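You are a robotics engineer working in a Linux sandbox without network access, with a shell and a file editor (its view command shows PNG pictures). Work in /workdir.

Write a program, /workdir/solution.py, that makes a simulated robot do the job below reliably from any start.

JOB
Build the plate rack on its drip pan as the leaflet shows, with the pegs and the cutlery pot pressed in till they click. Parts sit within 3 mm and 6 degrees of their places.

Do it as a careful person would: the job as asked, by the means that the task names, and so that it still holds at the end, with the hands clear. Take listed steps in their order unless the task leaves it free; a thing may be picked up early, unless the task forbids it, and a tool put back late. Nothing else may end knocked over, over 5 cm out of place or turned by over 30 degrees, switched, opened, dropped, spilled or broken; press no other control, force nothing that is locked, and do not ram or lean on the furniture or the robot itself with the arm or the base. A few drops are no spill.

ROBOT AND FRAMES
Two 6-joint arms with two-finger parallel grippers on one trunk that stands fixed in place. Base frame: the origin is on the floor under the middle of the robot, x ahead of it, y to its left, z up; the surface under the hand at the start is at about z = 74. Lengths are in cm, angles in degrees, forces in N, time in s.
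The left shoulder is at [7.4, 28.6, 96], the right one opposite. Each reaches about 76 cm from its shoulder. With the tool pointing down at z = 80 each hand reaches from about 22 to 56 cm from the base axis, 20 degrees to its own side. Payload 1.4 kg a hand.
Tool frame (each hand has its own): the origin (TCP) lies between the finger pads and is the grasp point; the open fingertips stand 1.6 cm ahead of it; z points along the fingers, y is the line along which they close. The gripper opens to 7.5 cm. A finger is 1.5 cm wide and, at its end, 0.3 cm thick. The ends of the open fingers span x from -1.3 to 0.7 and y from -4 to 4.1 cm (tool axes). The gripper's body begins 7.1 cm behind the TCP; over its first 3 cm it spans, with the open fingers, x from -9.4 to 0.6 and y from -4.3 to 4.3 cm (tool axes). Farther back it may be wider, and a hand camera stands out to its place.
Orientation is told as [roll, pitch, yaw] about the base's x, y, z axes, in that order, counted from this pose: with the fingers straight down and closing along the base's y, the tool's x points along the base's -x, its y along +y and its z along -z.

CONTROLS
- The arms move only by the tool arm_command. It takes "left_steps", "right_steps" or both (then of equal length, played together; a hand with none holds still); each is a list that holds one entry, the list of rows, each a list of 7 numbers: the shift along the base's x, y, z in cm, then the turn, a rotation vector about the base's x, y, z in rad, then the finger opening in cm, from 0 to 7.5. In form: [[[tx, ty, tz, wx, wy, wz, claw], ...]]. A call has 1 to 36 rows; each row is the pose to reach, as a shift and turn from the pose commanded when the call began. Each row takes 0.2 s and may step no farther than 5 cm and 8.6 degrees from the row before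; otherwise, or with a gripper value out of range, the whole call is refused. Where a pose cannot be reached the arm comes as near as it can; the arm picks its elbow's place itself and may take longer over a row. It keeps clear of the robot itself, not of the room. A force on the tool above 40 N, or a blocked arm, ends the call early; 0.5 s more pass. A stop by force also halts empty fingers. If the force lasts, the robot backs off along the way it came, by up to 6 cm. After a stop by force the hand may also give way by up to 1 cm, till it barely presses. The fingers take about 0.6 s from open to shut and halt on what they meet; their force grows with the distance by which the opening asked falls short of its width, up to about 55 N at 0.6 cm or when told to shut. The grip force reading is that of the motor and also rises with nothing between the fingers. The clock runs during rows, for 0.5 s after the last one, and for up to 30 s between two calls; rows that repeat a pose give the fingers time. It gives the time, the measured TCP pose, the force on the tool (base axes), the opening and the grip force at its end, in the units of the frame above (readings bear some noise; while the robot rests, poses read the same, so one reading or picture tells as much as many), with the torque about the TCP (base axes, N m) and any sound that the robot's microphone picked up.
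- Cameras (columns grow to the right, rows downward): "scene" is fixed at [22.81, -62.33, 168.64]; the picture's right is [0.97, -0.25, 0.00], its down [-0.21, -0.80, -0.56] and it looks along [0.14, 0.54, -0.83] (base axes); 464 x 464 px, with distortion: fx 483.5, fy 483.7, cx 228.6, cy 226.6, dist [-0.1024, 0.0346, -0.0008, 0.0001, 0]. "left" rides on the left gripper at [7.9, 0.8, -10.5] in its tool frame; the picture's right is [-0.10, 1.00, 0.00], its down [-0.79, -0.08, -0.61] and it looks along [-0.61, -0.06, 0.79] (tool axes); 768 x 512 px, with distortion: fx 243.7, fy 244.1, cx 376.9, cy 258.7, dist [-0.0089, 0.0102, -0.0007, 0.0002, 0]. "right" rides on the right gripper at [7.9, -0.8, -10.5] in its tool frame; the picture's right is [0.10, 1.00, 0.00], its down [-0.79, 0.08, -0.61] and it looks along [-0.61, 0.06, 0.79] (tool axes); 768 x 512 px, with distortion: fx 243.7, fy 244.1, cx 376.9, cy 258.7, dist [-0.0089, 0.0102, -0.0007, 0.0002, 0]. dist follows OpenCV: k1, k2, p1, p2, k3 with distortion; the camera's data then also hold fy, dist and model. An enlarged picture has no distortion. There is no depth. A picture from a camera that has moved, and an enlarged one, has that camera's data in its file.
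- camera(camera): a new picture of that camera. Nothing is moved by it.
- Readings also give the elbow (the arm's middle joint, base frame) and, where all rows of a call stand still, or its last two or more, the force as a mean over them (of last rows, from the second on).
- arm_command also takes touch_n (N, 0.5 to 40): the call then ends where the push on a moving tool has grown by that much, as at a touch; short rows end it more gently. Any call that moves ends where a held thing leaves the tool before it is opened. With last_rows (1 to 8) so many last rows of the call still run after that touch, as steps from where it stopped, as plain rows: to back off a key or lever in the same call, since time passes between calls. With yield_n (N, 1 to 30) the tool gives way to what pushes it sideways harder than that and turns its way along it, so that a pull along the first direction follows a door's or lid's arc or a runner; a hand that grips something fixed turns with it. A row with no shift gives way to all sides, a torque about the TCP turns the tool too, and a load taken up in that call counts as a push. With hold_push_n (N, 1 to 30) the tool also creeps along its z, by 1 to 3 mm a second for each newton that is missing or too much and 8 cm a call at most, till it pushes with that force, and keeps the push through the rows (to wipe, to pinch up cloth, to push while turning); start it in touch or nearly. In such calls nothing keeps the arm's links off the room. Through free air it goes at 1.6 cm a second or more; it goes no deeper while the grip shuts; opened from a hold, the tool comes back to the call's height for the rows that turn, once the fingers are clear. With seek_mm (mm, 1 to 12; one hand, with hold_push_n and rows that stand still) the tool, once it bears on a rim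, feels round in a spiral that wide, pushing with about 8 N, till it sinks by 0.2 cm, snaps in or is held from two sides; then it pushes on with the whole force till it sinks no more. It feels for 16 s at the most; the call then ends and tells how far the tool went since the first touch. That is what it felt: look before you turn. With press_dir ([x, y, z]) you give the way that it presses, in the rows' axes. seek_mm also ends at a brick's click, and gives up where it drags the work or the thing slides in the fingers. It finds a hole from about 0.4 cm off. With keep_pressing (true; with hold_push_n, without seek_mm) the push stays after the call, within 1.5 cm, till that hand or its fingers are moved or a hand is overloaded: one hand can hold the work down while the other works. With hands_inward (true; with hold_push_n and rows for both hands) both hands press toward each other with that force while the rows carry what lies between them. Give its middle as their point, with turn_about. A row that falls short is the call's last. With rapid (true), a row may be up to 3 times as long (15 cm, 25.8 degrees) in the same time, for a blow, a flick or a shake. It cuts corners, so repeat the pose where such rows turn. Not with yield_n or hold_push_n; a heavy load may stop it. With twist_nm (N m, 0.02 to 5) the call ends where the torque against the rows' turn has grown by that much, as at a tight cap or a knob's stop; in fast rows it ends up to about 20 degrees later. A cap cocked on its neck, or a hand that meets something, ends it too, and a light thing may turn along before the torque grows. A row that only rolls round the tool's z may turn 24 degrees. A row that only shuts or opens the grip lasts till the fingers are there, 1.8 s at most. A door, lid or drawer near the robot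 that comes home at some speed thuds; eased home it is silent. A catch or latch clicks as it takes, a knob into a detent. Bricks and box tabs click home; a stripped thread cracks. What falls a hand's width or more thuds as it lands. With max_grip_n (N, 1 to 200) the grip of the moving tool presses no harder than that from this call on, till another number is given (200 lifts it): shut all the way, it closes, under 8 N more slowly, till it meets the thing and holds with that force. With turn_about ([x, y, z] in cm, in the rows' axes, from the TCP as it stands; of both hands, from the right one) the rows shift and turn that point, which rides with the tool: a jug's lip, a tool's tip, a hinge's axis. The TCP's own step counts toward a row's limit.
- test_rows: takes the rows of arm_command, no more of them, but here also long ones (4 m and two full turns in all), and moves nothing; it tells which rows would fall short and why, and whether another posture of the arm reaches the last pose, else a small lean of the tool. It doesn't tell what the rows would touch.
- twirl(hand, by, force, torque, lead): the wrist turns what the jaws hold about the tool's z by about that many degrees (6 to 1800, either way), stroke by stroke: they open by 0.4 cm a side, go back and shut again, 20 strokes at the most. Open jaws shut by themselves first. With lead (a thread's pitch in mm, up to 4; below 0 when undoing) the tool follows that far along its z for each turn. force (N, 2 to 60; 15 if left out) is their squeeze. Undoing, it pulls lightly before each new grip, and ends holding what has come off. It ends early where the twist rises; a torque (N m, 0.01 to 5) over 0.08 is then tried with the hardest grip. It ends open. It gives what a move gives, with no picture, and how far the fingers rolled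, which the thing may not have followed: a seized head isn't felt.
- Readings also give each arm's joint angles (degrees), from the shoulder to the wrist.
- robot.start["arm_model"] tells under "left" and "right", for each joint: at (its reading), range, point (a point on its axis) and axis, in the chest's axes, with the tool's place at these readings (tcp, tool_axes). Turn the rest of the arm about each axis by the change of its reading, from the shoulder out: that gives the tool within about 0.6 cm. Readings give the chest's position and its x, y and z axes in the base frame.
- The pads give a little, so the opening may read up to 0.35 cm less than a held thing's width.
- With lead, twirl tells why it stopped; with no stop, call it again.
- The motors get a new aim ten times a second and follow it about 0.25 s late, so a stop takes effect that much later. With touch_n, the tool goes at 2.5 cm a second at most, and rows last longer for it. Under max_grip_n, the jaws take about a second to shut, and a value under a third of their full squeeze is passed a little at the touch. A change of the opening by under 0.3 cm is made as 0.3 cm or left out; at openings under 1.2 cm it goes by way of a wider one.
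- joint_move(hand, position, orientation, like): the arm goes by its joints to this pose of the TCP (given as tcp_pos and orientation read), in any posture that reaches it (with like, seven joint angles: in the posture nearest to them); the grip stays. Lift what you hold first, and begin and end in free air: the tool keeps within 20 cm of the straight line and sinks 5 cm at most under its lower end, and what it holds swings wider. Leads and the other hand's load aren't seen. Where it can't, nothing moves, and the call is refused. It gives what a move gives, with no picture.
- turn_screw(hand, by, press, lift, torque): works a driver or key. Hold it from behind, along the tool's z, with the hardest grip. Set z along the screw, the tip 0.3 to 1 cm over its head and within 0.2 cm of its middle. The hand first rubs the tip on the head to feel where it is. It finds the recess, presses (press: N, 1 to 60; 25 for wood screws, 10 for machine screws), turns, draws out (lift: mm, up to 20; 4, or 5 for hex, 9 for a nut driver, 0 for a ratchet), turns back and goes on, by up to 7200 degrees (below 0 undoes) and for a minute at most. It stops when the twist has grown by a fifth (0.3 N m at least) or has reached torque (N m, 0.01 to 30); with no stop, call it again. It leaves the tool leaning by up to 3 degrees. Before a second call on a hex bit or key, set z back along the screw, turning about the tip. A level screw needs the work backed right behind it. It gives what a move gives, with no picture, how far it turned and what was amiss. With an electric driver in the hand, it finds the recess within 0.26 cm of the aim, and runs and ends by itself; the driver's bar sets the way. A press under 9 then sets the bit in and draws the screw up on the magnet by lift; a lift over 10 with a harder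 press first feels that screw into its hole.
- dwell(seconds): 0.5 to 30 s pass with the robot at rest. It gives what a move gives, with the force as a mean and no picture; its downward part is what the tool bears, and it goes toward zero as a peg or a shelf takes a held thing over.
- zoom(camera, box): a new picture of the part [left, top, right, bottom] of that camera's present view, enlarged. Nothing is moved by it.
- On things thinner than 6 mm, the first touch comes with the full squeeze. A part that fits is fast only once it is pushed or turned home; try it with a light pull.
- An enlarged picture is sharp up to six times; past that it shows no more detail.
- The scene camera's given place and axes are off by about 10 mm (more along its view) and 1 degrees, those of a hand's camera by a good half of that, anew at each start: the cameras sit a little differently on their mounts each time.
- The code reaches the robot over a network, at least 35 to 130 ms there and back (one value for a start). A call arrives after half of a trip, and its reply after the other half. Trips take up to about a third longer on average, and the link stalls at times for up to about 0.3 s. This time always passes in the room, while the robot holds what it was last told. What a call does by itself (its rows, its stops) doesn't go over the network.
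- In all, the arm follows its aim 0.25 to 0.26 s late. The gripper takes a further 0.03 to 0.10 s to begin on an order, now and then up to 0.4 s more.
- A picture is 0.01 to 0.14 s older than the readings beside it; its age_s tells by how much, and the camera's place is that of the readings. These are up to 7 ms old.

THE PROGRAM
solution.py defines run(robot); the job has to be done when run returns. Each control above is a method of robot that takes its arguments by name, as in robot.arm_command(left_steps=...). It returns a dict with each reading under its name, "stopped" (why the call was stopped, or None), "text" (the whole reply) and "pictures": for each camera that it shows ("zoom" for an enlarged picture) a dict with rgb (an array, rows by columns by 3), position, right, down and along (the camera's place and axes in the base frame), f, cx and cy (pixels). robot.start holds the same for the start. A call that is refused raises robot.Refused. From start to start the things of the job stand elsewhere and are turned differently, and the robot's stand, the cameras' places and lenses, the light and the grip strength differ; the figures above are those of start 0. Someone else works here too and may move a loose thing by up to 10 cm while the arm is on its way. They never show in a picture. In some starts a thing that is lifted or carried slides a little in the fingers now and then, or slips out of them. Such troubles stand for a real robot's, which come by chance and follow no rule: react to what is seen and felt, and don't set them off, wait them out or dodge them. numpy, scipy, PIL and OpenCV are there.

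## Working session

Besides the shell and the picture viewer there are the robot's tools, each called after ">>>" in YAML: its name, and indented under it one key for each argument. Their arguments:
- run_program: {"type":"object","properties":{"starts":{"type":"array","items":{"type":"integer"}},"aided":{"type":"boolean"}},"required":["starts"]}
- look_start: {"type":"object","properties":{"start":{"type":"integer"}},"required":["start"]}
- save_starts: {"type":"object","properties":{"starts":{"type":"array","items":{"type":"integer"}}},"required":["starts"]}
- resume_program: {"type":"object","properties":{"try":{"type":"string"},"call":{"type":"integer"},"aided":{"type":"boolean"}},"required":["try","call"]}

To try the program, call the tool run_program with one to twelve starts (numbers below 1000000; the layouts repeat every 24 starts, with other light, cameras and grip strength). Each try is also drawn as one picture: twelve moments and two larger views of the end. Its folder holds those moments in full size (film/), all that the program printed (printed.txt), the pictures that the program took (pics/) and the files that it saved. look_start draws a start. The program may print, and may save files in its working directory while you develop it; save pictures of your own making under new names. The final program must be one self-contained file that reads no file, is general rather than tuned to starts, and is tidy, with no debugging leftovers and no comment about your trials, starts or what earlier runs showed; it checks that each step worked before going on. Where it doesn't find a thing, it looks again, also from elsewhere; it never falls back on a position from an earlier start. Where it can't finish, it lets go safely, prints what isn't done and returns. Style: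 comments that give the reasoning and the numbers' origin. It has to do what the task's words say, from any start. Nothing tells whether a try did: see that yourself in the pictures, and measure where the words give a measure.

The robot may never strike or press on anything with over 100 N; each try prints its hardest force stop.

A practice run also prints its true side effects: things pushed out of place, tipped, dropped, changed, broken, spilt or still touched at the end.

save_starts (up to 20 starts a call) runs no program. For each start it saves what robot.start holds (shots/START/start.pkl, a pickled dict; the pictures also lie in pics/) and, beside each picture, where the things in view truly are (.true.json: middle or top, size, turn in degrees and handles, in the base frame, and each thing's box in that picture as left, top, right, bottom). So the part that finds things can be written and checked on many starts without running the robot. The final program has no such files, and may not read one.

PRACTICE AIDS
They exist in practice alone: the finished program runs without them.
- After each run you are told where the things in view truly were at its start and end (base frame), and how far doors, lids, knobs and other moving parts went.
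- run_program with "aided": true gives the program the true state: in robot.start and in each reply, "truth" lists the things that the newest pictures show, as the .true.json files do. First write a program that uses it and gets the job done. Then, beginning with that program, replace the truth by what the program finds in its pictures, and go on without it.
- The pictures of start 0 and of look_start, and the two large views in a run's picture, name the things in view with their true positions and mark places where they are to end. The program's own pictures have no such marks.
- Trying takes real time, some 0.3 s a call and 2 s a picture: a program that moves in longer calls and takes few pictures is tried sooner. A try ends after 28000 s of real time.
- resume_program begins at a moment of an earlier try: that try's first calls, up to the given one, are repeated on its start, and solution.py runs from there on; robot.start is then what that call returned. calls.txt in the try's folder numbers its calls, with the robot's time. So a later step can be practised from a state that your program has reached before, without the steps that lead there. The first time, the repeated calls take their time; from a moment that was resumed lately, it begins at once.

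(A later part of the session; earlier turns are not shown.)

```bash
cd /workdir && cat src/k_*.py
```

```text
# ---------------------------------------------------------------------------------------------
# Building the rack
# ---------------------------------------------------------------------------------------------

HOVER = 0.45                                  # cm over the mouth at which a part is lined up
FORCES = (7, 12, 16, 19, 22, 25, 29, 33)      # N; the task gives 6 to 30 for a push fit
# Offsets (cm, along and across the view) for further tries at a hole; its chamfer catches 1.5 mm.
TRIES = [(0, 0), (0, 0), (0, 0.16), (0, -0.16), (0.16, 0), (-0.16, 0), (0, 0),
         (0.2, 0.2), (-0.2, -0.2), (0.2, -0.2), (-0.2, 0.2)]
ATTEMPTS = 7                                  # at one place, counting those that a moved or slipped part spoils
TOLERANCE = 0.3                               # cm, from the task


class Place:
    """Where a part belongs, as a pose in the pan's frame, and the places that it rests on. It meets
    the mouth of its pocket or hole at `mouth` cm over its seat, with the given points of its own."""

    def __init__(self, name, kind, local, bases=()):
        self.name, self.kind, self.local, self.bases, self.thing = name, kind, local, bases, None
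        self.pressed = len(bases) == 1
        self.mouth, self.points = [(LUG_HEIGHT, [(-8, 0, 0), (8, 0, 0)]), (TENON, [(0, 0, -TENON)]),
                                   (PIN_HEIGHT, [(-PIN_HOLE_X, 0, 0), (PIN_HOLE_X, 0, 0)])][len(bases)]


def leaflet_places(pan, stand):
    """The leaflet's steps 2 to 8 in order. In a row the far pegs go first, so none is reached over."""
    feet = [Place(f"{side} foot", "foot", pose((x, 0, PAN_FLOOR), yawed(90)))
            for side, x in (("left", -PIN_HOLE_X), ("right", PIN_HOLE_X))]
    rails = [Place(f"{row} rail", kind, pose((0, y, PAN_FLOOR + FOOT[2])), feet)
             for row, kind, y in zip(("back", "middle", "front"), ("plain rail", "plain rail", "green rail"), PIN_X[::-1])]
    pressed = []
    for rail, kind, holes in zip(rails + rails[2:], ("long peg", "long peg", "short peg", "pot"),
                                 (PEG_HOLE_X, PEG_HOLE_X, PEG_HOLE_X[:3], PEG_HOLE_X[3:])):
        row = [Place(f"{kind} in hole {PEG_HOLE_X.index(x) + 1} of the {rail.name}", kind, rail.local @ pose((x, 0, RAIL[2])), [rail])
               for x in holes]
        pressed += sorted(row, key=lambda place: -norm((pan @ place.local)[:3, 3] - stand))
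    return feet + rails + pressed


class Job(Bench):
    def __init__(self, robot):
        super().__init__(robot)
        self.slots, self.places, self.doubtful = list(STAND_SLOTS), [], []

    # -- Where things are and where they go

    def lost(self):
        return [thing for thing in self.kit if thing not in self.world.things and thing not in self.pan.riders]

    def stock(self, kind):
        """The parts of a kind that are to be had, as things or as slots of the stand, with their poses."""
        loose = [(thing, thing.pose) for thing in self.world.things if thing.kind == kind and thing not in self.pan.riders]
        return loose or [(slot, self.stand.frame @ pose((*slot[1], COLLAR_TOP))) for slot in self.slots if slot[0] == kind]

    def gather(self, kind=None):
        """Search the table for the things whose places are unknown. What stays hidden is sought
        again, from elsewhere, if it is a fixture or if no other part of this kind is left."""
        for _ in range(3):
            if not any(thing in (self.pan, self.stand) or not thing.sought or thing.kind == kind and not self.stock(kind)
                       for thing in self.lost()):
                return
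            views = self.survey()
            for thing in self.lost():
                before, thing.sought = thing.frame, True
                if not self.still_in_collar(thing, views) and find(self.world, thing, views) and thing is self.pan:
                    self.orient_pan(before)
        for fixture in set(self.lost()) & {self.pan, self.stand}:
            raise Failed(f"the {fixture.kind} cannot be found")

    def still_in_collar(self, thing, views):
        if thing.collar is None or self.stand in self.lost():
            return False
        before = self.world.state()
        self.world.spawn(thing, self.stand, thing.collar, spread(0.04, 1))
        if sum(self.world.see(thing, view) for view in replay(views)) < 3:
            self.world.revert(before)
        return thing in self.world.things

    def orient_pan(self, before):
        """The pan looks the same both ways round. The green rail goes on the side of the arm that
        fetches the short pegs, or stays where it is, and what was built rides along."""
        ways = [self.pan.frame, self.pan.frame @ pose(rotation=yawed(180))]
        holes = [(x, PIN_X[0], 0) for x in PEG_HOLE_X[:3]]
        self.pan.frame = min(ways, key=lambda way: -way[:3, 0] @ before[:3, 0] if self.pan.riders
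                             else norm(apply(way, holes) - self.arms[1].linkage.base).max())
        for rider in self.pan.riders:
            self.world.spawn(rider, self.pan, inv(before) @ rider.frame, spread((0.12, 0.12, 0.02), 0.4))

    def goal(self, place, height=0.0):
        """The pose for a part at this height over its seat, going by the parts that it rests on."""
        asked = [base.thing.frame @ inv(base.local) @ place.local for base in place.bases] or [self.pan.frame @ place.local]
        frame = asked[0]
        if len(asked) == 2:
            left, right = (apply(frame, point) for frame, point in zip(asked, place.points))
            frame = pose((left + right) / 2, yawed(yaw_of(right - left)))
        return raised(aligned(frame, 2, UP), height)

    def offsets(self, place, thing):
        return apply(thing.pose, place.points) - apply(self.goal(place), place.points)

    def height(self, place, thing):
        return self.offsets(place, thing)[:, 2].max()

    # -- Getting a part into a hand that can fit it

    def finishing(self, place, without=None):
        """For each arm, the cost of fitting a part with each grasp."""
        how, room = HANDLING[place.kind], self.room(without=without)
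        return {arm: stances(arm, room, place.kind, self.goal(place), how.grasps)[0] + how.fitting for arm in self.arms}

    def choose(self, place):
        """The arm, the part and the grasp that serve this place best."""
        how, stock = HANDLING[place.kind], self.stock(place.kind)
        finish, options = self.finishing(place, stock[0][0] if len(stock) == 1 else None), []
        for arm, (source, frame) in itertools.product(self.arms, stock):
            costs, spins = stances(arm, self.room(), place.kind, frame, how.grasps)
            options += [(costs[k] + how.carrying[k], finish[arm][k], arm, source, spins[k] @ how.grasps[k])
                        for k in np.flatnonzero(np.isfinite(costs))]
        if not options:
            raise Failed(f"no hand can get at a {place.kind}")
        # Plans with a hand-over take long to work out, so only the easiest grasps are followed up.
        options.sort(key=lambda option: option[0])
        best = min(options, key=lambda option: sum(option[:2]))
        for batch, again, beyond in ((options[:8], False, 2 * HAND_OVER), (options[8:30], False, np.inf), (options[:8], True, np.inf)):
            for cost, _, arm, source, grasp in batch:
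                if sum(best[:2]) >= beyond:
                    rest = self.onward(arm, place.kind, grasp, finish, again)[0]
                    best = min(best, (cost, rest, arm, source, grasp), key=lambda option: sum(option[:2]))
        if np.isinf(best[1]):
            raise Failed(f"no grasp serves for the {place.name}")
        arm, source, grasp = best[2:]
        return arm, source if isinstance(source, Thing) else self.single_out(source), grasp

    def single_out(self, slot):
        """A peg that is about to be taken becomes a thing of its own."""
        self.slots.remove(slot)
        self.stand.shape = stand_shape(self.slots)
        peg = Thing(slot[0])
        peg.collar = pose((*slot[1], COLLAR_TOP))
        self.kit.append(peg)
        return self.world.spawn(peg, self.stand, peg.collar, spread(0.04, 1))

    def fetch(self, place):
        """A part for this place, held so that it can be fitted, and its frame turned to suit."""
        thing = next((thing for thing in self.world.things if thing.holder), None)
        if not thing:
            arm, thing, grasp = self.choose(place)
            self.pick(arm, thing, grasp)
        how = HANDLING[place.kind]
        for _ in range(3):
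            grasp = inv(thing.frame)
            cost, spins = stances(thing.holder, self.room(), place.kind, self.goal(place), grasp[None], 0.5)
            if np.isfinite(cost[0]) and how.fits(grasp):
                thing.frame = thing.frame @ inv(spins[0])
                return thing
            cost, meeting, theirs = self.onward(thing.holder, place.kind, grasp, self.finishing(place), True)
            if np.isinf(cost):
                break
            self.pass_over(thing, meeting, theirs)
        self.set_down(thing)
        raise Failed(f"the {place.kind} could not be brought to its place as it was held")

    # -- Fitting it

    def look_at(self, place, thing):
        """Look at the part together with what it goes on."""
        self.confirm(thing.holder, framing(thing), thing, self.pan, *[base.thing for base in place.bases if place.pressed])

    def line_up(self, place, thing, aside):
        """Bring the part over the mouth, by sight. Each step lands 0.6 mm off by chance, so the demand eases."""
        for within in (0.07, 0.1, 0.1, 0.12, 0.15, 0.2):
            self.look_at(place, thing)
            over = pose(aside) @ self.goal(place, place.mouth + HOVER)
            if norm((apply(thing.pose, place.points) - apply(over, place.points)) * [1, 1, 0.25]).max() < within:
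                return
            thing.holder.steer(over @ inv(thing.frame))

    def lower(self, place, thing, aside):
        """Tells whether the part went in: a loose one to its seat, a pressed one some way past the mouth."""
        self.descend(thing, pose(aside) @ self.goal(place, place.mouth - 0.5), place.mouth + 0.5)
        self.look_at(place, thing)
        return thing.holder.clicks > 0 or self.height(place, thing) < (place.mouth - 0.15 if place.pressed else 0.28)

    def press(self, place, thing, hardest):
        """Push harder and harder, keeping the part upright over its hole. Tells whether it clicked,
        or was seen to drop onto its seat; the push ends early if it turns out to stand on the rim."""
        arm, start = thing.holder, self.height(place, thing)

        def home():
            return arm.clicks > 0 or self.height(place, thing) < min(0.25, start - 0.6)

        try:
            for force in FORCES:
                if home() or force > hardest or self.height(place, thing) > place.mouth:
                    break
                arm.push(self.goal(place, self.height(place, thing)) @ inv(thing.frame), force, thing.pose[:3, 3])
                arm.unsettle(0.7, 2)
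                if not arm.clicks:
                    self.world.loosen([thing], between_pads(thing, spread((0.05, 0.02, 0.05), (0.2, 1.5, 0.2))))
                    self.look(arm, CLOSE)
        except Failed as trouble:
            print(f"{place.name}: {trouble}")
        done, height = home(), self.height(place, thing)
        arm.push(self.goal(place, min(0, height) if done else height) @ inv(thing.frame), 0, thing.pose[:3, 3])
        return done

    def back_off(self, place, thing):
        """The part stood on the rim. That tells how far from the camera it is, which pictures tell poorly."""
        arm, offsets = thing.holder, self.offsets(place, thing)
        point, short = apply(thing.pose, place.points)[offsets[:, 2].argmax()], place.mouth - offsets[:, 2].max()
        self.world.loosen([thing], between_pads(thing, SLIDE / 16))
        if abs(short) < 0.6:
            self.world.assume(thing, place.bases[0].thing if place.pressed else self.pan, point, [short], 0.08 ** 2, axes=[2])
        self.jostle()
        arm.steer(raised(arm.tool, place.mouth + HOVER - self.offsets(place, thing)[:, 2].min()))

    def jostle(self):
        """A touch may have moved the pan, and each part within its play."""
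        self.world.loosen([self.pan, *self.pan.riders], spread((0.04, 0.04, 0), (0, 0, 0.15)))
        for rider in self.pan.riders:
            self.world.loosen([rider], spread((0.03, 0.03, 0.01), 0.1))

    def fit(self, place, thing):
        arm, held = thing.holder, inv(thing.frame)
        inward = unit((arm.linkage.base - self.goal(place)[:3, 3]) * [1, 1, 0])
        above = [pose(back * inward) @ self.goal(place, up) @ held for up, back in ((7, 0), (7, 3), (6, 6), (4.5, 2))]
        start = self.first_free(arm, above, 1.5)
        self.travel(arm, self.goal(place, LIFT) @ held if start is None else start)
        self.confirm(arm, WIDE, thing, self.pan)
        if len(self.pan.riders) > 2:
            self.rule_out_lookalikes(self.pan)
        self.travel(arm, self.goal(place, place.mouth + HOVER + 0.1) @ inv(thing.frame), 1.5)
        arm.clicks = 0
        for count, (along, across) in enumerate(TRIES):
            aside = yawed(yaw_of(thing.pose[:3, 3] - arm.eye[:3, 3])) @ [along, across, 0]
            self.line_up(place, thing, aside)
            # The full push is held back at first: on the rim it would only shift the rack.
            hardest = FORCES[-1 if count > 1 or place.kind == "pot" else -3]
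            if self.lower(place, thing, aside) and (not place.pressed or self.press(place, thing, hardest)):
                break
            self.back_off(place, thing)
        else:
            raise Failed(f"the {place.name} does not go in")
        try:
            self.let_go(thing)
        finally:
            self.jostle()
            if place.pressed:
                self.fasten(place, thing)
        if not place.pressed:
            self.accept(place, thing, arm)

    def accept(self, place, thing, arm):
        """A loose part that is seen to lie in its place rides with the pan from now on."""
        self.confirm(arm, WIDE, thing)
        miss = self.offsets(place, thing)
        if abs(miss[:, 2]).max() > 0.25 or norm(miss).max() > TOLERANCE + 0.1:
            raise Failed(f"the {place.name} is not seated")
        play = in_axes(thing.frame) @ spread((0.12, 0.1, 0.04), (0.3, 0.15, 0.6)) @ in_axes(thing.frame).T
        self.world.assume(thing, self.pan, thing.frame[:3, 3], gap(self.goal(place), thing.frame), play)
        self.pan.riders.append(thing)
        place.thing = thing

    def fasten(self, place, thing):
        """A part that has clicked in is one piece with its rail."""
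        rail = place.bases[0]
        self.world.forget(thing)
        self.kit.remove(thing)
        rail.thing.shape = rail.thing.shape.bearing(thing.shape, *(inv(rail.local) @ place.local)[:3, 3])
        place.thing = thing

    # -- The whole

    def recover(self, trouble, put_back):
        """Get the hands clear, and give up on the places of what has gone missing or left a hand."""
        lost = [thing for thing in getattr(trouble, "things", ()) if not thing.holder]
        for arm in self.arms:
            load = self.held(arm)
            if load and HANDLING[load.kind].fills(arm.width):
                self.world.loosen([load], between_pads(load, 4 * SLIDE))
            elif load:
                lost.append(load)
        for thing in {self.pan if thing in self.pan.riders else thing for thing in lost}:
            self.lose(thing)
        for arm in sorted(self.arms, key=lambda arm: self.held(arm) is not None):
            arm.load = np.zeros(6)
            if not self.held(arm) and arm.opening < 1:
                arm.grip(min(FULL_OPEN, arm.width + 2))
            room, balls = self.surroundings(arm)
            if room.clearance(arm, arm.tool[None], balls)[0] < 2 or arm.tool[2, 3] < TABLE_Z + 18:
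                arm.line(raised(arm.tool, LIFT) if self.held(arm) else backed(arm.tool, BACK))
        for load in filter(None, map(self.held, self.arms if put_back else ())):
            self.set_down(load)

    def insist(self, name, action, times):
        """Try an action up to so many times, clearing up after each failure. Tells whether it worked.
        A part that keeps failing is put back, to be looked at and taken anew."""
        trouble = None
        for count in range(times):
            try:
                if trouble:
                    self.recover(trouble, put_back=count % 3 == 0)
                action()
                return True
            except (Failed, self.arms[0].robot.Refused) as error:
                trouble = error
                print(f"{name}: {trouble}")
        return False

    def plan(self):
        self.gather()
        self.places = leaflet_places(self.pan.frame, self.arms[1].linkage.base)

    def fill(self, place):
        if not place.thing:
            self.gather(place.kind)
            self.fit(place, self.fetch(place))

    def clear_off(self):
        """Set down what is still held and take the hands away."""
        if any(map(self.held, self.arms)) or not all(place.thing for place in self.places):
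            self.recover(None, put_back=True)
        for arm in self.arms:
            self.park(arm)

    def inspect(self):
        """From above and from both sides: does each part show in its place, with the hands off?"""
        shown = set()
        for arm in self.arms:
            toward = (self.pan.frame[:3, 3] - arm.linkage.base) * [1, 1, 0]
            tool = self.first_free(arm, [tool_pose(self.pan.frame[:3, 3] - back * unit(toward) + 24 * UP, yaw_of(toward), lean)
                                         for back, lean in ((0, 0), (5, 12), (10, 25), (15, 35))], 2.5)
            if tool is not None:
                self.travel(arm, tool)
                self.jostle()
                seen = self.look(arm, WIDE, [self.pan])
                shown.update(place for place in self.places if self.sits(place, seen))
                self.park(arm)
        self.doubtful = [place for place in self.places if place not in shown]

    def sits(self, place, seen):
        if not place.pressed:
            return place.thing in seen and norm(self.offsets(place, place.thing)).max() < TOLERANCE
        part = Thing(place.kind, self.goal(place))
        fit = self.view.fit(self.world.outline(self.view, part), part.frame, spread(0.05, 1))
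        return fit is not None and fit.support > ENOUGH


def run(robot):
    job = Job(robot)
    built = job.insist("looking round", job.plan, 3) and all(
        job.insist(place.name, lambda: job.fill(place), ATTEMPTS) for place in job.places)
    if not job.insist("clearing off", job.clear_off, 3):
        print("Not done: the hands could not be taken clear.")
    if not built:
        print("Not done:", ", ".join(place.name for place in job.places if not place.thing) or "the whole rack")
    elif not job.insist("the last look", job.inspect, 2) or job.doubtful:
        print("All parts were fitted, but not seen in place at the end:", ", ".join(place.name for place in job.doubtful) or "the rack")
    else:
        print("The rack is built.")
```

```bash
cd /workdir && cat dev/hooks.py dev/build.py dev/lib.py dev/dbg.py dev/lg dev/layouts.py dev/passes.py dev/resurvey.py tmp/ed.py
```

```text
# ======================================================================= development hooks
import os, re, copy, traceback, pickle, time, io
np.set_printoptions(precision=2, suppress=True, linewidth=170)
LOG = open('log.txt', 'w'); CALLS = []
def say(*a): print(*a, file=LOG, flush=True)
def deg(s): return s * [1, 1, 1, 57.3, 57.3, 57.3]
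class Tap:
    def __init__(s, r, n=0): s.r = r; s.start = r.start; s.Refused = r.Refused; s.n = n; s.truth = r.start.get('truth'); s.t = 0
    def __getattr__(s, name):
        def call(**k):
            out = getattr(s.r, name)(**k); s.n += 1; s.truth = out.get('truth') or s.truth; s.t = out.get('t', s.t)
            CALLS.append((name, k, {a: b for a, b in out.items() if a != 'pictures'}))
            for p in (out.get('pictures') or {}).values(): s.pic = p
            snd = [l for l in out['text'].split('\n') if re.search('sound|heard|click|thud|short|slid|slip|reach', l)]
            if out.get('stopped') or snd: say(f'  [{s.n}] STOP/SOUND', out.get('stopped'), snd)
            return out
        return call
class Pk(pickle.Pickler):
    def persistent_id(s, o):
        if isinstance(o, Tap): return ('tap',)
        if isinstance(o, View): return ('view',)
        if isinstance(o, type) and globals().get(o.__name__) is o and o.__module__ == Thing.__module__: return ('class', o.__name__)
        if isinstance(o, Shape):
            for k, v in SHAPES.items():
                if v is o: return ('shape', k)
def dumps(o):
    f = io.BytesIO(); Pk(f, 2).dump(o); return f.getvalue()
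def loads(b, robot=None):
    class U(pickle.Unpickler):
        def persistent_load(s, p): return {'tap': lambda: robot, 'view': lambda: None, 'class': lambda: globals()[p[1]], 'shape': lambda: SHAPES[p[1]]}[p[0]]()
    return U(io.BytesIO(b)).load()
def draw(world, view, things=None):
    im = view.rgb.copy()
    for t in things or world.things:
        rows = world.outline(view, t)(t.pose)
        for p in view.project(apply(t.pose, rows[:, :3])): cv2.circle(im, tuple(int(x) for x in np.round(p * 4)), 3, (255, 0, 0) if t.holder else (0, 0, 255), -1, cv2.LINE_AA, 2)
    return im
def brief(x):
    if isinstance(x, Arm): return x.side
    if isinstance(x, Thing): return x.kind
    if isinstance(x, Place): return x.name
    if isinstance(x, np.ndarray) and x.shape == (4, 4): return f'{x[:3, 3].round(1)}z{x[:3, 2].round(2)}'
    if isinstance(x, tuple): return '(' + ' '.join(map(brief, x)) + ')'
    if isinstance(x, (dict, list)): return '..'
    return str(x)
def install(tap):
    os.makedirs('look', exist_ok=True); os.makedirs('snap', exist_ok=True); look = Bench.look; see = World.see; line = []
    def see2(self, thing, view, astray=None, riders=()):
        ok = see(self, thing, view, astray, riders); f = thing.last_fit
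        if f: line.append(f'{"RK" if riders else thing.kind[:2]}{"*" if thing.holder else ""}{"+" if ok else "-"}{f.support*100:.0f}/{f.marks*100:.0f}:{norm(f.step[:3]):.2f}')
        return ok
    def look2(self, arm, *a, **k):
        del line[:]; pre = dumps(self); out = look(self, arm, *a, **k); n = tap.n
        say(f'  [{n}] look {arm.side[0]}', ' '.join(line))
        cv2.imwrite(f'look/{n:04d}.jpg', draw(self.world, self.view)[:, :, ::-1], [1, 88])
        pic = dict(tap.pic); pic['rgb'] = cv2.imencode('.jpg', pic['rgb'], [1, 96])[1]
        pickle.dump(dict(pre=pre, post=dumps(self), pic=pic, side=arm.side, truth=tap.truth, args=dumps((a, k))), open(f'look/{n:04d}.pkl', 'wb'))
        return out
    Bench.look = look2; World.see = see2
    def trace(cls, name, snap=False, after=None):
        old = getattr(cls, name)
        def new(self, *a, **k):
            name in ('line_up', 'lower', 'press', 'back_off', 'accept') or say(f'[{tap.n}] t{tap.t:.0f} {name}', *map(brief, a)); t0 = time.process_time()
            if snap:
                open(f'snap/{tap.n:04d}_{name}.pkl', 'wb').write(dumps(self)); pickle.dump(CALLS, open('calls.pkl', 'wb'))
            out = old(self, *a, **k); dt = time.process_time() - t0
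            if out is not None or after: say(f'   {name} ->', brief(out), after(self, *a) if after else '', f'cpu {dt:.0f}' if dt > 5 else '')
            return out
        setattr(cls, name, new)
    off = lambda self, place, thing, *a: str(self.offsets(place, thing).round(2).tolist()) + f' tilt {angle_between(thing.pose[:3, 2], UP):.1f} F {thing.holder.force if thing.holder else ""}'
    trace(Job, 'fetch', True); trace(Job, 'fit', True, off); trace(Job, 'choose'); trace(Job, 'recover', True); trace(Job, 'inspect', True); trace(Bench, 'set_down', True); trace(Bench, 'lose'); trace(Bench, 'survey', True)
    trace(Bench, 'pick', False, lambda self, arm, thing, grasp: f'inhand {deg(gap(inv(thing.frame), grasp))} w {arm.width}')
    trace(Bench, 'pass_over', True, lambda self, thing, m, grasp: f'inhand {deg(gap(inv(thing.frame), grasp))} w {thing.holder.width}')
    for name in 'line_up', 'lower', 'press', 'back_off', 'accept': trace(Job, name, False, off)
    push = Arm.push
    def push2(self, tool, force, through):
        push(self, tool, force, through); say(f'  [{tap.n}] push {force} miss {deg(gap(self.tool, tool))} F {self.force}')
    Arm.push = push2
    steer = Arm.steer
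    def steer2(self, tool, free=True):
        m0 = gap(self.tool, tool)[:3]; steer(self, tool, free)
        if not self.load.any(): say(f'  [{tap.n}] steer{"" if free else "*"} {m0} -> {gap(self.tool, tool)[:3]} F {self.force} play {np.degrees(self.errors[6]):.2f}')
    Arm.steer = steer2
    swap = World.swap_if_better
    def swap2(self, thing, view, l):
        out = swap(self, thing, view, l)
        if out: say('  SWAPPED', thing.kind, brief(thing.frame))
        return out
    World.swap_if_better = swap2
    recover = Job.recover; tap.troubles = 0
    def recover2(self, *a, **k):
        tap.troubles += 1
        if tap.troubles > OPT.get('troubles', 99) or time.time() > T0 + 60 * OPT.get('minutes', 999): raise KeyboardInterrupt
        return recover(self, *a, **k)
    Job.recover = recover2
    fetch = Job.fetch
    def fetch2(self, place):
        if time.time() > T0 + 60 * OPT.get('minutes', 999): raise KeyboardInterrupt
        return fetch(self, place)
    Job.fetch = fetch2
    places = leaflet_places
    globals()['leaflet_places'] = lambda *a: [p for p in places(*a) if not p.pressed or re.search(OPT.get('only', ''), p.name)]
    old_find = find
    def find2(world, thing, views):
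        t0 = time.process_time(); ok = old_find(world, thing, views); say('  find', thing.kind, ok, brief(thing.frame), f'yaw {yaw_of(thing.frame[:, 0]):.0f}' if ok else '', f'cpu {time.process_time() - t0:.0f}'); return ok
    globals()['find'] = find2
real_run = run; T0 = time.time()
def run(robot):
    RESUME = OPT.get('resume'); tap = Tap(robot, int(os.path.basename(RESUME)[:4]) if RESUME else 0); install(tap)
    try:
        if RESUME:
            job = loads(open(RESUME, 'rb').read(), tap); Job.__new__ = lambda cls, *a: job if a else object.__new__(cls); Job.__init__ = lambda *a: None
            if job.places: Job.plan = lambda self: None
        real_run(tap)
    except BaseException:
        say(traceback.format_exc()); print(traceback.format_exc()[-500:])
    pickle.dump(CALLS, open('calls.pkl', 'wb')); print('end', tap.n, 'calls', round(tap.t), 's', round((time.time() - T0) / 60), 'min')
import sys,glob
src=''.join(open(f).read() for f in sorted(glob.glob('/workdir/src/[a-z]_*.py')))
mode=sys.argv[1];opt=dict(a.split('=',1) for a in sys.argv[2:]);opt={k:int(v) if v.isdigit() else v for k,v in opt.items()}
if 'resume' in opt: opt['resume']=glob.glob('/workdir/'+opt['resume'])[0]
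if mode!='final':
    src+=open('/workdir/dev/hooks.py').read()+f'OPT={opt!r}\n'
open('/workdir/solution.py','w').write(src);compile(src,'s','exec');print(mode,len(src.splitlines()),'lines',opt)
import glob,sys,pickle,time,json,io,os
sys.path.insert(0,'/workdir/dev')
from mont import mont
for _f in sorted(glob.glob('/workdir/src/[a-z]_*.py')):
    exec(compile(open(_f).read(),_f,'exec'),globals())
np.set_printoptions(precision=2,suppress=True,linewidth=190)
def loads(b, robot=None):
    class U(pickle.Unpickler):
        def persistent_load(s, p): return {'tap': lambda: robot, 'view': lambda: None, 'class': lambda: globals()[p[1]], 'shape': lambda: SHAPES[p[1]]}[p[0]]()
    return U(io.BytesIO(b)).load()
def rundir(r): return sorted(glob.glob(f'/workdir/runs/*{r}'))[-1]
def shot(r,n):
    D=pickle.load(open(f'{rundir(r)}/look/{n:04d}.pkl','rb'));D['pic']['rgb']=cv2.imdecode(D['pic']['rgb'],1);return D
from lib import *
def draw(world,view,things=None):
    im=view.rgb.copy()
    for t in things or world.things:
        rows=world.outline(view,t)(t.pose)
        for p in view.project(apply(t.pose,rows[:,:3])): cv2.circle(im,tuple(int(x) for x in np.round(p*4)),3,(255,0,0) if t.holder else (0,0,255),-1,cv2.LINE_AA,2)
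    return im
def truth_things(truth):
    out=[];pegs=[]
    for t in truth:
        n=t['name'];c=np.array(t['centre']);k={'drip pan':'pan','rack foot':'foot'}.get(n,n)
        if 'peg' in k: pegs.append((k,c,t['yaw']));continue
        h={'pan':.7,'foot':1.85}.get(k,.9)
        out.append((k,pose(c-[0,0,h],yawed(t['yaw']+(90 if k=='foot' else 0))),t['tilt']))
    L=np.array([c for k,c,_ in pegs if k=='long peg'])
    if len(L)==8:
        u=np.linalg.svd(L[:,:2]-L[:,:2].mean(0))[2][0];u=u*-np.sign(u[1]);R=yawed(yaw_of(u))
        out.append(('stand',pose(np.r_[L[:,:2].mean(0),74]-R@[0,9.375,0],R),0))
    return out
def deg(s): return s*[1,1,1,57.3,57.3,57.3]
#!/bin/bash
# lg run [from [to]] : compact log
awk -v a=${2:-0} -v b=${3:-99999} '{ if (match($0,/\[[0-9]+\]/)) n=substr($0,RSTART+1,RLENGTH-2)+0; if (n>=a && n<=b) print }' /workdir/runs/*$1/log.txt | cut -c1-190
from surv import *
class Sim:
    """perfect kinematic robot"""
    def __init__(s,start):
        s.start=dict(start,pictures=pickle.load(open('/workdir/shots/1/start.pkl','rb'))['pictures']);s.Refused=ZeroDivisionError;s.T={k:pose(start[k+'_tcp_pos'],Rotation.from_euler('xyz',start[k+'_orientation'],degrees=True).as_matrix()@FINGERS_DOWN) for k in('left','right')};s.w={'left':7.5,'right':7.5};s.rows=0;s.holdw=1
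    def arm_command(s,**k):
        for side in s.T:
            if side+'_steps' in k:
                rows=np.array(k[side+'_steps'][0]);P=[pose()]+[pose(r[:3],turn(r[3:6])) for r in rows];s.rows+=len(rows)+2.5
                for a,b in zip(P,P[1:]): g=gap(b,a);assert norm(g[:3])<5 and norm(g[3:])<.15,g
                assert len(rows)<=36
                s.T[side]=nudged(s.T[side],rows[-1,:6]);s.w[side]=max(rows[-1,6],s.holdw)
        out={'text':'','stopped':None}
        for side,T in s.T.items():
            out.update({side+'_tcp_pos':T[:3,3],side+'_orientation':Rotation.from_matrix(T[:3,:3]@FINGERS_DOWN).as_euler('xyz',degrees=True),side+'_grip_width':s.w[side],side+'_ft_force':[0,0,0]})
        return out
def desc(g): return f'x{g[0,3]:.0f}z{g[2,3]:.1f}l{math.degrees(math.acos(-g[2,2])):.0f}'
class Dry(Job):
    def gather(s,*a): pass
    def inspect(s): pass
    def look(s,arm,box,watched=(),fingers=False): arm.given_mount=pose((7.9,0,-10.5));s.view=None;arm.robot.rows+=6;return s.world.things
    def close_on(s,arm,thing,grasp,**k):
        arm.robot.holdw=max(HANDLING[thing.kind].widths)-.1;s.log.append(f'{thing.kind[0]}:{arm.side[0].upper()}{desc(grasp)}');super().close_on(arm,thing,grasp)
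    def press(s,place,thing,h): thing.holder.line(s.goal(place)@inv(thing.frame));thing.holder.clicks=1;return True
    def lower(s,place,thing,aside): thing.holder.line(s.goal(place)@inv(thing.frame));return True
    def pass_over(s,*a): s.log.append('=>');super().pass_over(*a)
    def recover(s,t): s.log.append(f'TROUBLE {t}');raise t
World.swap_if_better=lambda *a:False
def layout(s,rng=None):
    D=load(s);job=Dry(Sim(D['start']));job.log=[];w=job.world;tr=truth_things(D['truth'])
    T=pickle.load(open(f'/workdir/tmp/pot{s}.pkl','rb'))[0];T=aligned(T,2,unit(T[:3,2]*[1,1,0]));T[2,3]=76.9+.8*(s not in(0,2,3,4));tr.append(('pot',T,0))
    for t in job.kit:
        i=[k for k,_,_ in tr].index(t.kind);t.frame=tr.pop(i)[1]
        if t.kind in('foot','plain rail','green rail'): t.frame[2,3]=max(t.frame[2,3],74)
        w.enter(t,spread(.1,.5))
    if rng is not None:
        shift=pose((*rng.uniform(-4,4,2),0))
        for t in job.kit: t.frame=shift@t.frame
        pot=job.kit[-1]
        for _ in range(200):
            c=apply(job.stand.frame,(*rng.uniform([-35,-15],[22,25]),0));F=pose((*c[:2],77.7),yawed(rng.uniform(0,360)))@pose((-4.2,0,0),turn([0,math.pi/2,0]))
            if 22<c[0]<60 and c[1]>-55 and job.room(without=pot).distance(apply(F,np.linspace((0,0,1),(0,0,7.4),6))).min()>2.85: pot.frame=F;break
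        g=job.kit[2]
        if rng.random()<.4: g.frame=g.frame@pose(rotation=yawed(180))
    job.orient_pan(None)
    return job
if __name__=='__main__':
    for s in map(int,sys.argv[1:]):
        job=layout(s%12,np.random.default_rng(s) if s>11 else None);t0=time.time()
        try: job.plan();[job.fill(p) for p in job.places];job.clear_off()
        except Failed as e: job.log.append(f'FAILED {e}')
        f=lambda T,k=0:f'({T[0,3]:.0f},{T[1,3]:.0f},{yaw_of(T[:,k]):.0f})'
        print(s,f(job.pan.frame),' '.join(x for i,x in enumerate(job.log) if x[0] not in 'ls' or int(x[-2:].replace('l',''))>45),'cpu',round(time.time()-t0),'t',round(job.arms[0].robot.rows*.2),flush=True)
import sys;sys.path.insert(0,'/workdir/dev')
from resurvey import *
def score(job,truth):
    P,Q,N,Y=[],[],[],[]
    for k,T,_ in truth_things(truth):
        c=[t for t in job.world.things if t.kind==k]
        if c:
            t=min(c,key=lambda t:norm(t.frame[:2,3]-T[:2,3]));P.append(t.frame[:3,3]);Q.append(T[:3,3]);N.append(k[:2]);Y.append(wrap(yaw_of(t.frame[:,0])-yaw_of(T[:,0]),180))
    P,Q=np.array(P),np.array(Q);ok=norm(P-Q)<3;p,q=P[:,:2]-P[ok,:2].mean(0),Q[:,:2]-Q[ok,:2].mean(0)
    a=math.atan2((p[ok,0]*q[ok,1]-p[ok,1]*q[ok,0]).sum(),(p[ok]*q[ok]).sum());r=p@yawed(math.degrees(a))[:2,:2].T-q
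    return f'shift {(P-Q)[ok].mean(0)[:2]} rot {math.degrees(a):.1f} | '+' '.join(f'{n} {norm(e):.2f}/{z:.1f}/{y+math.degrees(a):.1f}' for n,e,z,y in zip(N,r,(P-Q)[:,2],Y))
def again(job,views,k,line):
    w=job.world
    for arm in job.arms:
        c=k*k*ARM_PRIOR.copy();w.cov[np.ix_(arm.slot,arm.slot)]+=c
    for t in w.things: w.loosen([t],k*k*(LOOKS[t.kind].cov+0))
    del line[:];t0=time.time()
    for v in replay(views):
        for t in w.things: w.see(t,v)
    S=[(l,) for l in line];rej=[l for l in line if '-' in l];sup=np.mean([int(l.replace('-','+').split('+')[1].split('/')[0]) for l in line])
    print(f'  pass k={k} fits {len(line)} rejected {len(rej)} support {sup:.1f} {time.time()-t0:.0f}s',' '.join(rej)[:150])
if __name__=='__main__':
  line=trace()
  for run in sys.argv[1:]:
    job,views,_=survey_of(run);truth=shot(run,views[0].n)['truth']
    seen={}
    for v in views:
        for t in shot(run,v.n)['truth']: seen[(t['name'],*np.round(t['centre'][:2]))]=t
    truth=list(seen.values())
    for t in job.lost(): find(job.world,t,views)
    print(run,score(job,truth))
    for k in (1,.5,.5,.01):
        again(job,views,k,line);print('    ',score(job,truth))
    for a in job.arms: print(a.side,'off',np.degrees(a.errors[OFFSETS]),'base',deg(a.errors[BASE]),'mount',deg(a.errors[MOUNT]))
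from dbg import *
def survey_of(run,first=0):
    """job after the survey that starts at call `first`, with its views"""
    ns=[int(f[-8:-4]) for f in sorted(glob.glob(rundir(run)+'/look/*.pkl'))];ns=[n for n in ns if n>first]
    later=[int(os.path.basename(f)[:4]) for f in sorted(glob.glob(rundir(run)+'/snap/*.pkl'))];end=min([n for n in later if n>first]+[9999])
    Ds=[shot(run,n) for n in ns if n<=end];job=loads(Ds[-1]['post']);views=[]
    for n,D in zip(ns,Ds):
        a=[a for a in loads(D['post']).arms if a.side==D['side']][0];arm=[x for x in job.arms if x.side==D['side']][0]
        v=View(D['pic'],a.eye);v.arm,v.q,v.n=arm,a.q,n;v.cover_gripper(a.mount,a.width,.2);views.append(v)
    return job,views,Ds[-1]['truth']
def trace():
    see=World.see;line=[]
    def see2(self,thing,view,astray=None,riders=()):
        ok=see(self,thing,view,astray,riders);f=thing.last_fit
        if f: line.append(f'{getattr(view,"n","")}{view.arm.side[0]}{"+" if ok else "-"}{f.support*100:.0f}/{f.marks*100:.0f}:{norm(f.step[:3]):.2f}')
        return ok
    World.see=see2;return line
if __name__=='__main__':
    job,views,truth=survey_of(sys.argv[1],int(sys.argv[2]) if len(sys.argv)>2 else 0);line=trace();old=rating
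    def rating(world,thing,vs):
        del line[:];r=old(world,thing,vs)
        if r>.25: print('    cand %.2f'%r,thing.frame[:3,3],'%.0f'%yaw_of(thing.frame[:,0]),' '.join(line))
        del line[:];return r
    import lib;lib.rating=rating
    for t in job.lost():
        ok=find(job.world,t,views);print(t.kind,ok,t.frame[:3,3],' '.join(line));del line[:]
    for k,T,_ in truth_things(truth): print('truth',k,T[:3,3],round(yaw_of(T[:,0])))
    for a in job.arms: print(a.side,'off',np.degrees(a.errors[OFFSETS]),'sag',np.degrees(a.errors[SAG]),'base',deg(a.errors[BASE]),'mount',deg(a.errors[MOUNT]))
    ims=[draw(job.world,v) for v in replay(views)];mont(ims[:int(os.environ.get('N',20))],'/workdir/tmp/a.png',4,.5,[v.n for v in views])
def ed(f,*pairs):
    p='/workdir/'+f;s=open(p).read()
    for a,b in zip(pairs[::2],pairs[1::2]):
        assert s.count(a)==1,(f,s.count(a),a)
        s=s.replace(a,b)
    open(p,'w').write(s)
def cut(f,a,b,new):
    """replace from marker a up to (not including) marker b (None = end)"""
    p='/workdir/'+f;s=open(p).read();assert s.count(a)==1,(f,s.count(a),a)
    i=s.index(a);j=s.index(b,i) if b else len(s)
    open(p,'w').write(s[:i]+new+s[j:])
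```

```bash
cd /workdir && grep -n "pot" runs/016_start0/log.txt | cut -c1-200 | head -40; cat runs/016_start0/printed.txt | cut -c1-200 | head -20; ls runs/016_start0/snap
```

```text
30:  find pot True [ 61.1 -32.2  76.7]z[-0.92 -0.4  -0.02] yaw 20 cpu 2
359:[336] t442 fetch pot in hole 4 of the front rail
360:[336] t442 choose pot in hole 4 of the front rail
361:[336] t442 recover no hand can get at a pot
362:[337] t445 fetch pot in hole 4 of the front rail
363:[337] t445 choose pot in hole 4 of the front rail
364:[337] t445 recover no hand can get at a pot
365:[337] t445 fetch pot in hole 4 of the front rail
366:[337] t445 choose pot in hole 4 of the front rail
367:[337] t445 recover no hand can get at a pot
368:[337] t445 fetch pot in hole 4 of the front rail
369:[337] t445 choose pot in hole 4 of the front rail
370:[337] t445 recover no hand can get at a pot
371:[337] t445 fetch pot in hole 4 of the front rail
372:[337] t445 choose pot in hole 4 of the front rail
373:[337] t445 recover no hand can get at a pot
374:[337] t445 fetch pot in hole 4 of the front rail
375:[337] t445 choose pot in hole 4 of the front rail
376:[337] t445 recover no hand can get at a pot
377:[337] t445 fetch pot in hole 4 of the front rail
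378:[337] t445 choose pot in hole 4 of the front rail
pot in hole 4 of the front rail: no hand can get at a pot
pot in hole 4 of the front rail: no hand can get at a pot
pot in hole 4 of the front rail: no hand can get at a pot
pot in hole 4 of the front rail: no hand can get at a pot
pot in hole 4 of the front rail: no hand can get at a pot
pot in hole 4 of the front rail: no hand can get at a pot
pot in hole 4 of the front rail: no hand can get at a pot
Not done: pot in hole 4 of the front rail
end 338 calls 451 s 14 min
0000_survey.pkl
0040_fetch.pkl
0047_fit.pkl
0094_fetch.pkl
0101_fit.pkl
0114_fetch.pkl
0122_fit.pkl
0137_fetch.pkl
0145_fit.pkl
0170_fetch.pkl
0178_pass_over.pkl
0190_pass_over.pkl
0202_fit.pkl
0218_fetch.pkl
0226_fit.pkl
0251_fetch.pkl
0260_fit.pkl
0281_fetch.pkl
0290_fit.pkl
0336_fetch.pkl
0336_recover.pkl
0337_fetch.pkl
0337_recover.pkl
```

```bash
cd /workdir && grep -n "pot" runs/016_start3/log.txt | cut -c1-200 | head -40; cat runs/016_start3/printed.txt | cut -c1-200 | head -20; ls runs/016_start3/snap
```

```text
30:  find pot True [ 48.1 -42.7  76.9]z[ 0.99  0.17 -0.  ] yaw 179 cpu 2
438:[390] t463 fetch pot in hole 4 of the front rail
439:[390] t463 choose pot in hole 4 of the front rail
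440:   choose -> (right pot [0.  0.  2.2]z[0.97 0.   0.26])  
441:[390] t463 pick right pot [0.  0.  2.2]z[0.97 0.   0.26]
448:[399] t478 pass_over pot [ 31.  -4. 100.]z[ 0.52  0.74 -0.42] [0.  0.  7.6]z[-0.09 -0.54 -0.84]
454:   fetch -> pot  cpu 7
455:[410] t499 fit pot in hole 4 of the front rail pot
490:[459] t557 fetch pot in hole 4 of the front rail
491:   fetch -> pot  
492:[459] t557 fit pot in hole 4 of the front rail pot
516:[495] t610 fetch pot in hole 4 of the front rail
517:   fetch -> pot  
518:[495] t610 fit pot in hole 4 of the front rail pot
523:[498] t622 set_down pot
545:[535] t668 fetch pot in hole 4 of the front rail
546:[535] t668 choose pot in hole 4 of the front rail
547:   choose -> (right pot [0.  0.  6.6]z[ 0.42 -0.07 -0.91])  
548:[535] t668 pick right pot [0.  0.  6.6]z[ 0.42 -0.07 -0.91]
551:[538] t676 recover the pot did not show where expected
552:[538] t676 lose pot
571:  find pot False [ 57.3 -11.1  77.4]z[ 0.81 -0.58 -0.07]  cpu 7
590:  find pot False [64.  -9.8 77.7]z[ 0.94 -0.33 -0.09]  cpu 11
609:  find pot False [ 61.7 -13.7  77.1]z[ 0.8 -0.6 -0. ]  cpu 5
610:[638] t833 fetch pot in hole 4 of the front rail
611:[638] t833 choose pot in hole 4 of the front rail
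612:[638] t833 recover no hand can get at a pot
631:  find pot False [59.6 -9.  76.9]z[ 0.9  -0.43  0.05]  cpu 6
650:  find pot False [57.1 -8.1 77.5]z[ 0.94 -0.35 -0.  ]  cpu 6
669:  find pot False [ 59.3 -14.   77.3]z[ 0.94 -0.34  0.  ]  cpu 7
670:[736] t983 fetch pot in hole 4 of the front rail
671:[736] t983 choose pot in hole 4 of the front rail
672:[736] t983 recover no hand can get at a pot
691:  find pot False [60.6 -7.7 76.7]z[ 0.79 -0.61  0.06]  cpu 6
710:  find pot False [55.  -8.9 77.8]z[ 0.88 -0.48 -0.01]  cpu 6
729:  find pot False [ 58.6 -13.9  77. ]z[ 0.9  -0.44  0.04]  cpu 8
730:[834] t1134 fetch pot in hole 4 of the front rail
731:[834] t1134 choose pot in hole 4 of the front rail
pot in hole 4 of the front rail: the green rail did not show where expected
pot in hole 4 of the front rail: the pan did not show where expected
pot in hole 4 of the front rail: the pan did not show where expected
pot in hole 4 of the front rail: the pot did not show where expected
pot in hole 4 of the front rail: no hand can get at a pot
pot in hole 4 of the front rail: no hand can get at a pot
pot in hole 4 of the front rail: no hand can get at a pot
Not done: pot in hole 4 of the front rail
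end 834 calls 1134 s 33 min
0000_survey.pkl
0040_fetch.pkl
0048_fit.pkl
0079_fetch.pkl
0087_fit.pkl
0106_fetch.pkl
0114_fit.pkl
0133_fetch.pkl
0141_fit.pkl
0157_fetch.pkl
0164_pass_over.pkl
0176_fit.pkl
0197_fetch.pkl
0204_fit.pkl
0289_fetch.pkl
0298_fit.pkl
0363_fetch.pkl
0372_fit.pkl
0390_fetch.pkl
0399_pass_over.pkl
0410_fit.pkl
0425_recover.pkl
0426_survey.pkl
0459_fetch.pkl
0459_fit.pkl
0462_recover.pkl
0462_survey.pkl
0495_fetch.pkl
0495_fit.pkl
0498_recover.pkl
0498_set_down.pkl
0503_survey.pkl
0535_fetch.pkl
0538_recover.pkl
0539_survey.pkl
0573_survey.pkl
0606_survey.pkl
0638_fetch.pkl
0638_recover.pkl
0638_survey.pkl
0671_survey.pkl
0704_survey.pkl
0736_fetch.pkl
0736_recover.pkl
0736_survey.pkl
0769_survey.pkl
0802_survey.pkl
0834_fetch.pkl
0834_recover.pkl
```

```bash
cd /workdir && dev/lg 016_start3 390 552
```

```text
[390] t463 fetch pot in hole 4 of the front rail
[390] t463 choose pot in hole 4 of the front rail
   choose -> (right pot [0.  0.  2.2]z[0.97 0.   0.26])  
[390] t463 pick right pot [0.  0.  2.2]z[0.97 0.   0.26]
  [392] look r RK+53/43:0.08 pa+42/48:0.05 st+60/57:0.14 gr+65/65:0.03 fo+63/63:0.04 po+62/39:0.06
  [393] steer [-0.38 -0.06  0.2 ] -> [-0.06 -0.12  0.07] F [-4.   1.9  0.4] play -0.14
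  [395] look r st+58/67:0.20 po+60/29:0.14
  [396] steer [ 0.06 -0.14 -0.12] -> [ 0.1   0.01 -0.11] F [ 3.3 -1.4 -0.1] play -0.14
  [399] look r st+60/62:0.10 po*+56/45:0.23
   pick -> None inhand [ 0.32  0.03  0.01 -1.31  0.03  0.33] w 5.71 
[399] t478 pass_over pot [ 31.  -4. 100.]z[ 0.52  0.74 -0.42] [0.  0.  7.6]z[-0.09 -0.54 -0.84]
  [401] look r RK+69/51:0.42 gr+53/42:0.08 pl+72/54:0.03 pl+78/63:0.02 fo+38/38:0.08 po*+52/36:0.03
  [403] look l RK+65/62:0.16 pa+63/65:0.04 st+63/53:0.10 gr+71/59:0.03 pl+66/69:0.04 fo+62/62:0.07 po+77/89:0.10
  [405] look l RK+66/64:0.10 pa+80/80:0.03 st+62/54:0.08 gr+64/53:0.04 po+71/80:0.03
  [410] look l RK+66/63:0.06 pa+78/78:0.03 st+62/54:0.03 gr+64/53:0.03 po*+75/79:0.19
   pass_over -> None inhand [ 0.05  0.02  0.1   0.16  0.6  -0.14] w 5.63 
   fetch -> pot  cpu 7
[410] t499 fit pot in hole 4 of the front rail pot
  [412] look l RK+50/47:0.17 pa+65/65:0.05 st+59/54:0.08 gr+59/45:0.07 pl+37/45:0.01 fo+43/43:0.11 po*+66/79:0.01
  [414] look l RK+48/44:0.07 pa+68/68:0.02 st+60/56:0.02 gr+55/40:0.03 pl+39/40:0.02 fo+37/37:0.06 po*+69/76:0.01
  [415] steer [ 0.08 -0.21  0.1 ] -> [-0.03  0.04 -0.53] F [ 4.9 -2.7 -0.4] play -0.11
  [416] look l RK+49/48:0.10 pa+68/68:0.03 st+62/59:0.05 gr+54/38:0.05 pl+44/53:0.01 fo+42/42:0.05 po*+67/75:0.01
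  [417] steer [-0.04  0.05 -0.64] -> [ 0.09 -0.02 -0.17] F [-0.7 -0.7 -0.7] play -0.04
  [418] look l RK+47/43:0.02 pa+69/69:0.02 st+61/58:0.02 gr+52/37:0.01 pl+41/44:0.01 fo+38/38:0.03 po*+68/77:0.01
  [419] steer [ 0.1  -0.05 -0.18] -> [ 0.12 -0.08  0.46] F [-4.9  2.6 -0.1] play -0.12
  [420] look l RK+48/41:0.10 pa+71/71:0.07 st+61/58:0.03 gr+52/34:0.02 pl+39/40:0.02 fo+42/42:0.03 po*+68/79:0.01
  [421] steer [ 0.18 -0.09  0.51] -> [-0.11  0.1  -0.21] F [-4.6  3.6 -0.3] play -0.04
  [422] look l RK+49/47:0.08 pa+55/55:0.21 st-40/31:0.18 gr+52/39:0.22 pl-43/43:0.16 fo+40/40:0.02 po*+68/76:0.01
  [423] steer [-0.09  0.13 -0.21] -> [ 0.1  -0.02  0.29] F [-2.9  3.4 -0.5] play 0.14
  [424] look l RK-38/26:0.10 st+61/57:0.16 po*+67/77:0.01
  [425] look l RK+42/38:0.42 pa+63/63:0.04 st-15/11:0.08 gr-48/31:0.20 pl+60/50:0.16 fo+46/46:0.02 po*+67/78:0.01
[425] t514 recover the green rail did not show where expected
[425] t514 lose pan
[426] t517 survey
  [428] look l st+63/58:0.20 po*+72/77:0.02
  [430] look l st+65/61:0.31 po*+73/84:0.01
  [432] look l st+68/52:0.12 po*+73/75:0.01
  [434] look l st+64/55:0.12 po*+72/82:0.01
  [436] look l st+62/48:0.08 po*+72/81:0.01
  [438] look l st-61/33:0.10 po*+78/80:0.01
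  [440] look l po*+69/71:0.01
  [442] look l po*+64/60:0.02
  [445] look r st+63/56:0.18
  [447] look r st+60/54:0.22
  [449] look r st+81/81:0.07
  [451] look r st+66/57:0.05
  [453] look r st+63/55:0.14
  [455] look r st+65/55:0.05
  [457] look r st+67/65:0.07
  [459] look r st+62/59:0.10
   survey -> ..  
  find pan True [45.4  3.2 74. ]z[ 0. -0.  1.] yaw 11 cpu 5
[459] t557 fetch pot in hole 4 of the front rail
   fetch -> pot  
[459] t557 fit pot in hole 4 of the front rail pot
  [461] look l RK-42/28:0.17 st+61/55:0.22 po*+66/79:0.01
  [462] look l RK-44/28:0.26 st+62/56:0.15 po*+65/79:0.01
[462] t568 recover the pan did not show where expected
[462] t568 lose pan
[462] t568 survey
  [465] look l st+71/60:0.09 po*+71/76:0.01
  [467] look l st+60/55:0.27 po*+70/82:0.01
  [469] look l st+67/60:0.12 po*+63/74:0.02
  [471] look l st+72/72:0.12 po*+76/82:0.01
  [473] look l st+59/41:0.06 po*+77/81:0.01
  [475] look l po*+79/81:0.01
  [477] look l po*+66/63:0.02
  [479] look l po*+59/61:0.02
  [481] look r st+64/55:0.11
  [483] look r st+61/55:0.15
  [485] look r st+63/44:0.06
  [487] look r st+65/54:0.06
  [489] look r st+65/56:0.03
  [491] look r st+62/54:0.04
  [493] look r st+68/64:0.08
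  [495] look r st+66/61:0.13
   survey -> ..  
  find pan True [45.5  3.3 74. ]z[0. 0. 1.] yaw 11 cpu 5
[495] t610 fetch pot in hole 4 of the front rail
   fetch -> pot  
[495] t610 fit pot in hole 4 of the front rail pot
  [497] look l RK-41/25:0.15 st+61/56:0.14 po*+67/80:0.02
  [498] look l RK-40/27:0.15 st+60/56:0.09 po*+65/80:0.01
[498] t622 recover the pan did not show where expected
[498] t622 lose pan
[498] t622 set_down pot
  [500] look l st+59/56:0.28 po*+67/78:0.79
  [501] steer* [ 0.8  -0.44  2.43] -> [ 1.72 -1.2   1.69] F [ 1.8 -1.6 10.4] play 0.04
[503] t629 survey
  [505] look l st+63/53:0.18 po+37/24:0.55
  [507] look l st+68/64:0.33 po+37/37:0.21
  [509] look l st+64/55:0.08 po+35/31:0.17
  [511] look l st+65/60:0.19 po-26/14:0.10
  [513] look l st+61/46:0.03 po-28/7:0.07
  [515] look l po-32/30:0.62
  [517] look l 
  [519] look l 
  [521] look r st+65/57:0.14 po-17/2:0.11
  [523] look r st+60/55:0.21 po-18/7:0.23
  [525] look r st+63/41:0.06 po-17/10:0.07
  [527] look r st+65/55:0.03 po-23/13:0.17
  [529] look r st+61/53:0.08 po+38/38:0.36
  [531] look r st+64/55:0.08 po-20/13:0.10
  [533] look r st+67/65:0.03
  [535] look r st+64/60:0.05
   survey -> ..  
  find pan True [45.4  3.3 74. ]z[0. 0. 1.] yaw 11 cpu 4
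[535] t668 fetch pot in hole 4 of the front rail
[535] t668 choose pot in hole 4 of the front rail
   choose -> (right pot [0.  0.  6.6]z[ 0.42 -0.07 -0.91])  
[535] t668 pick right pot [0.  0.  6.6]z[ 0.42 -0.07 -0.91]
  [537] look r RK+50/40:0.34 st+60/52:0.11 pa+60/61:0.11 po-16/10:0.03 fo+46/46:0.09 pl+74/54:0.11 pl+57/52:0.12 gr+61/49:0.16
  [538] look r RK+62/53:0.17 st+61/52:0.06 pa+61/62:0.08 po-16/9:0.06 fo+45/45:0.06 pl+74/53:0.02 pl+58/56:0.02 gr+60/47:0.01
[538] t676 recover the pot did not show where expected
[538] t676 lose pot
[539] t679 survey
  [542] look l RK+56/54:0.15 st+66/56:0.05 pa+53/57:0.07 fo+51/51:0.22 fo+62/62:0.05 pl+70/77:0.06 pl+74/77:0.05 gr+56/43:0.09
  [544] look l RK+61/55:0.19 st+68/60:0.15 pa+53/56:0.08 fo+66/66:0.06 fo+70/70:0.08 pl+69/81:0.04 pl+78/76:0.02 gr+60/46:0.07
  [546] look l RK+59/49:0.08 st+67/56:0.04 pa+55/55:0.08 fo+70/70:0.03 fo+62/62:0.07 pl+60/61:0.09 pl+73/69:0.05 gr+59/40:0.09
  [548] look l RK+62/50:0.12 st+64/56:0.03 pa+54/55:0.11 fo+68/68:0.04 pl+66/60:0.05 pl+75/68:0.03 gr+58/33:0.05
  [550] look l RK+66/66:0.08 st+61/49:0.07 pa+64/73:0.07 fo+61/61:0.03 fo+54/54:0.03 pl+73/77:0.05 pl+78/79:0.04 gr+58/44:0.06
  [552] look l RK+63/57:0.11 st+57/41:0.10 pa+61/64:0.12 fo+54/54:0.08 pl+71/68:0.05 pl+65/63:0.03 gr+57/41:0.04
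```

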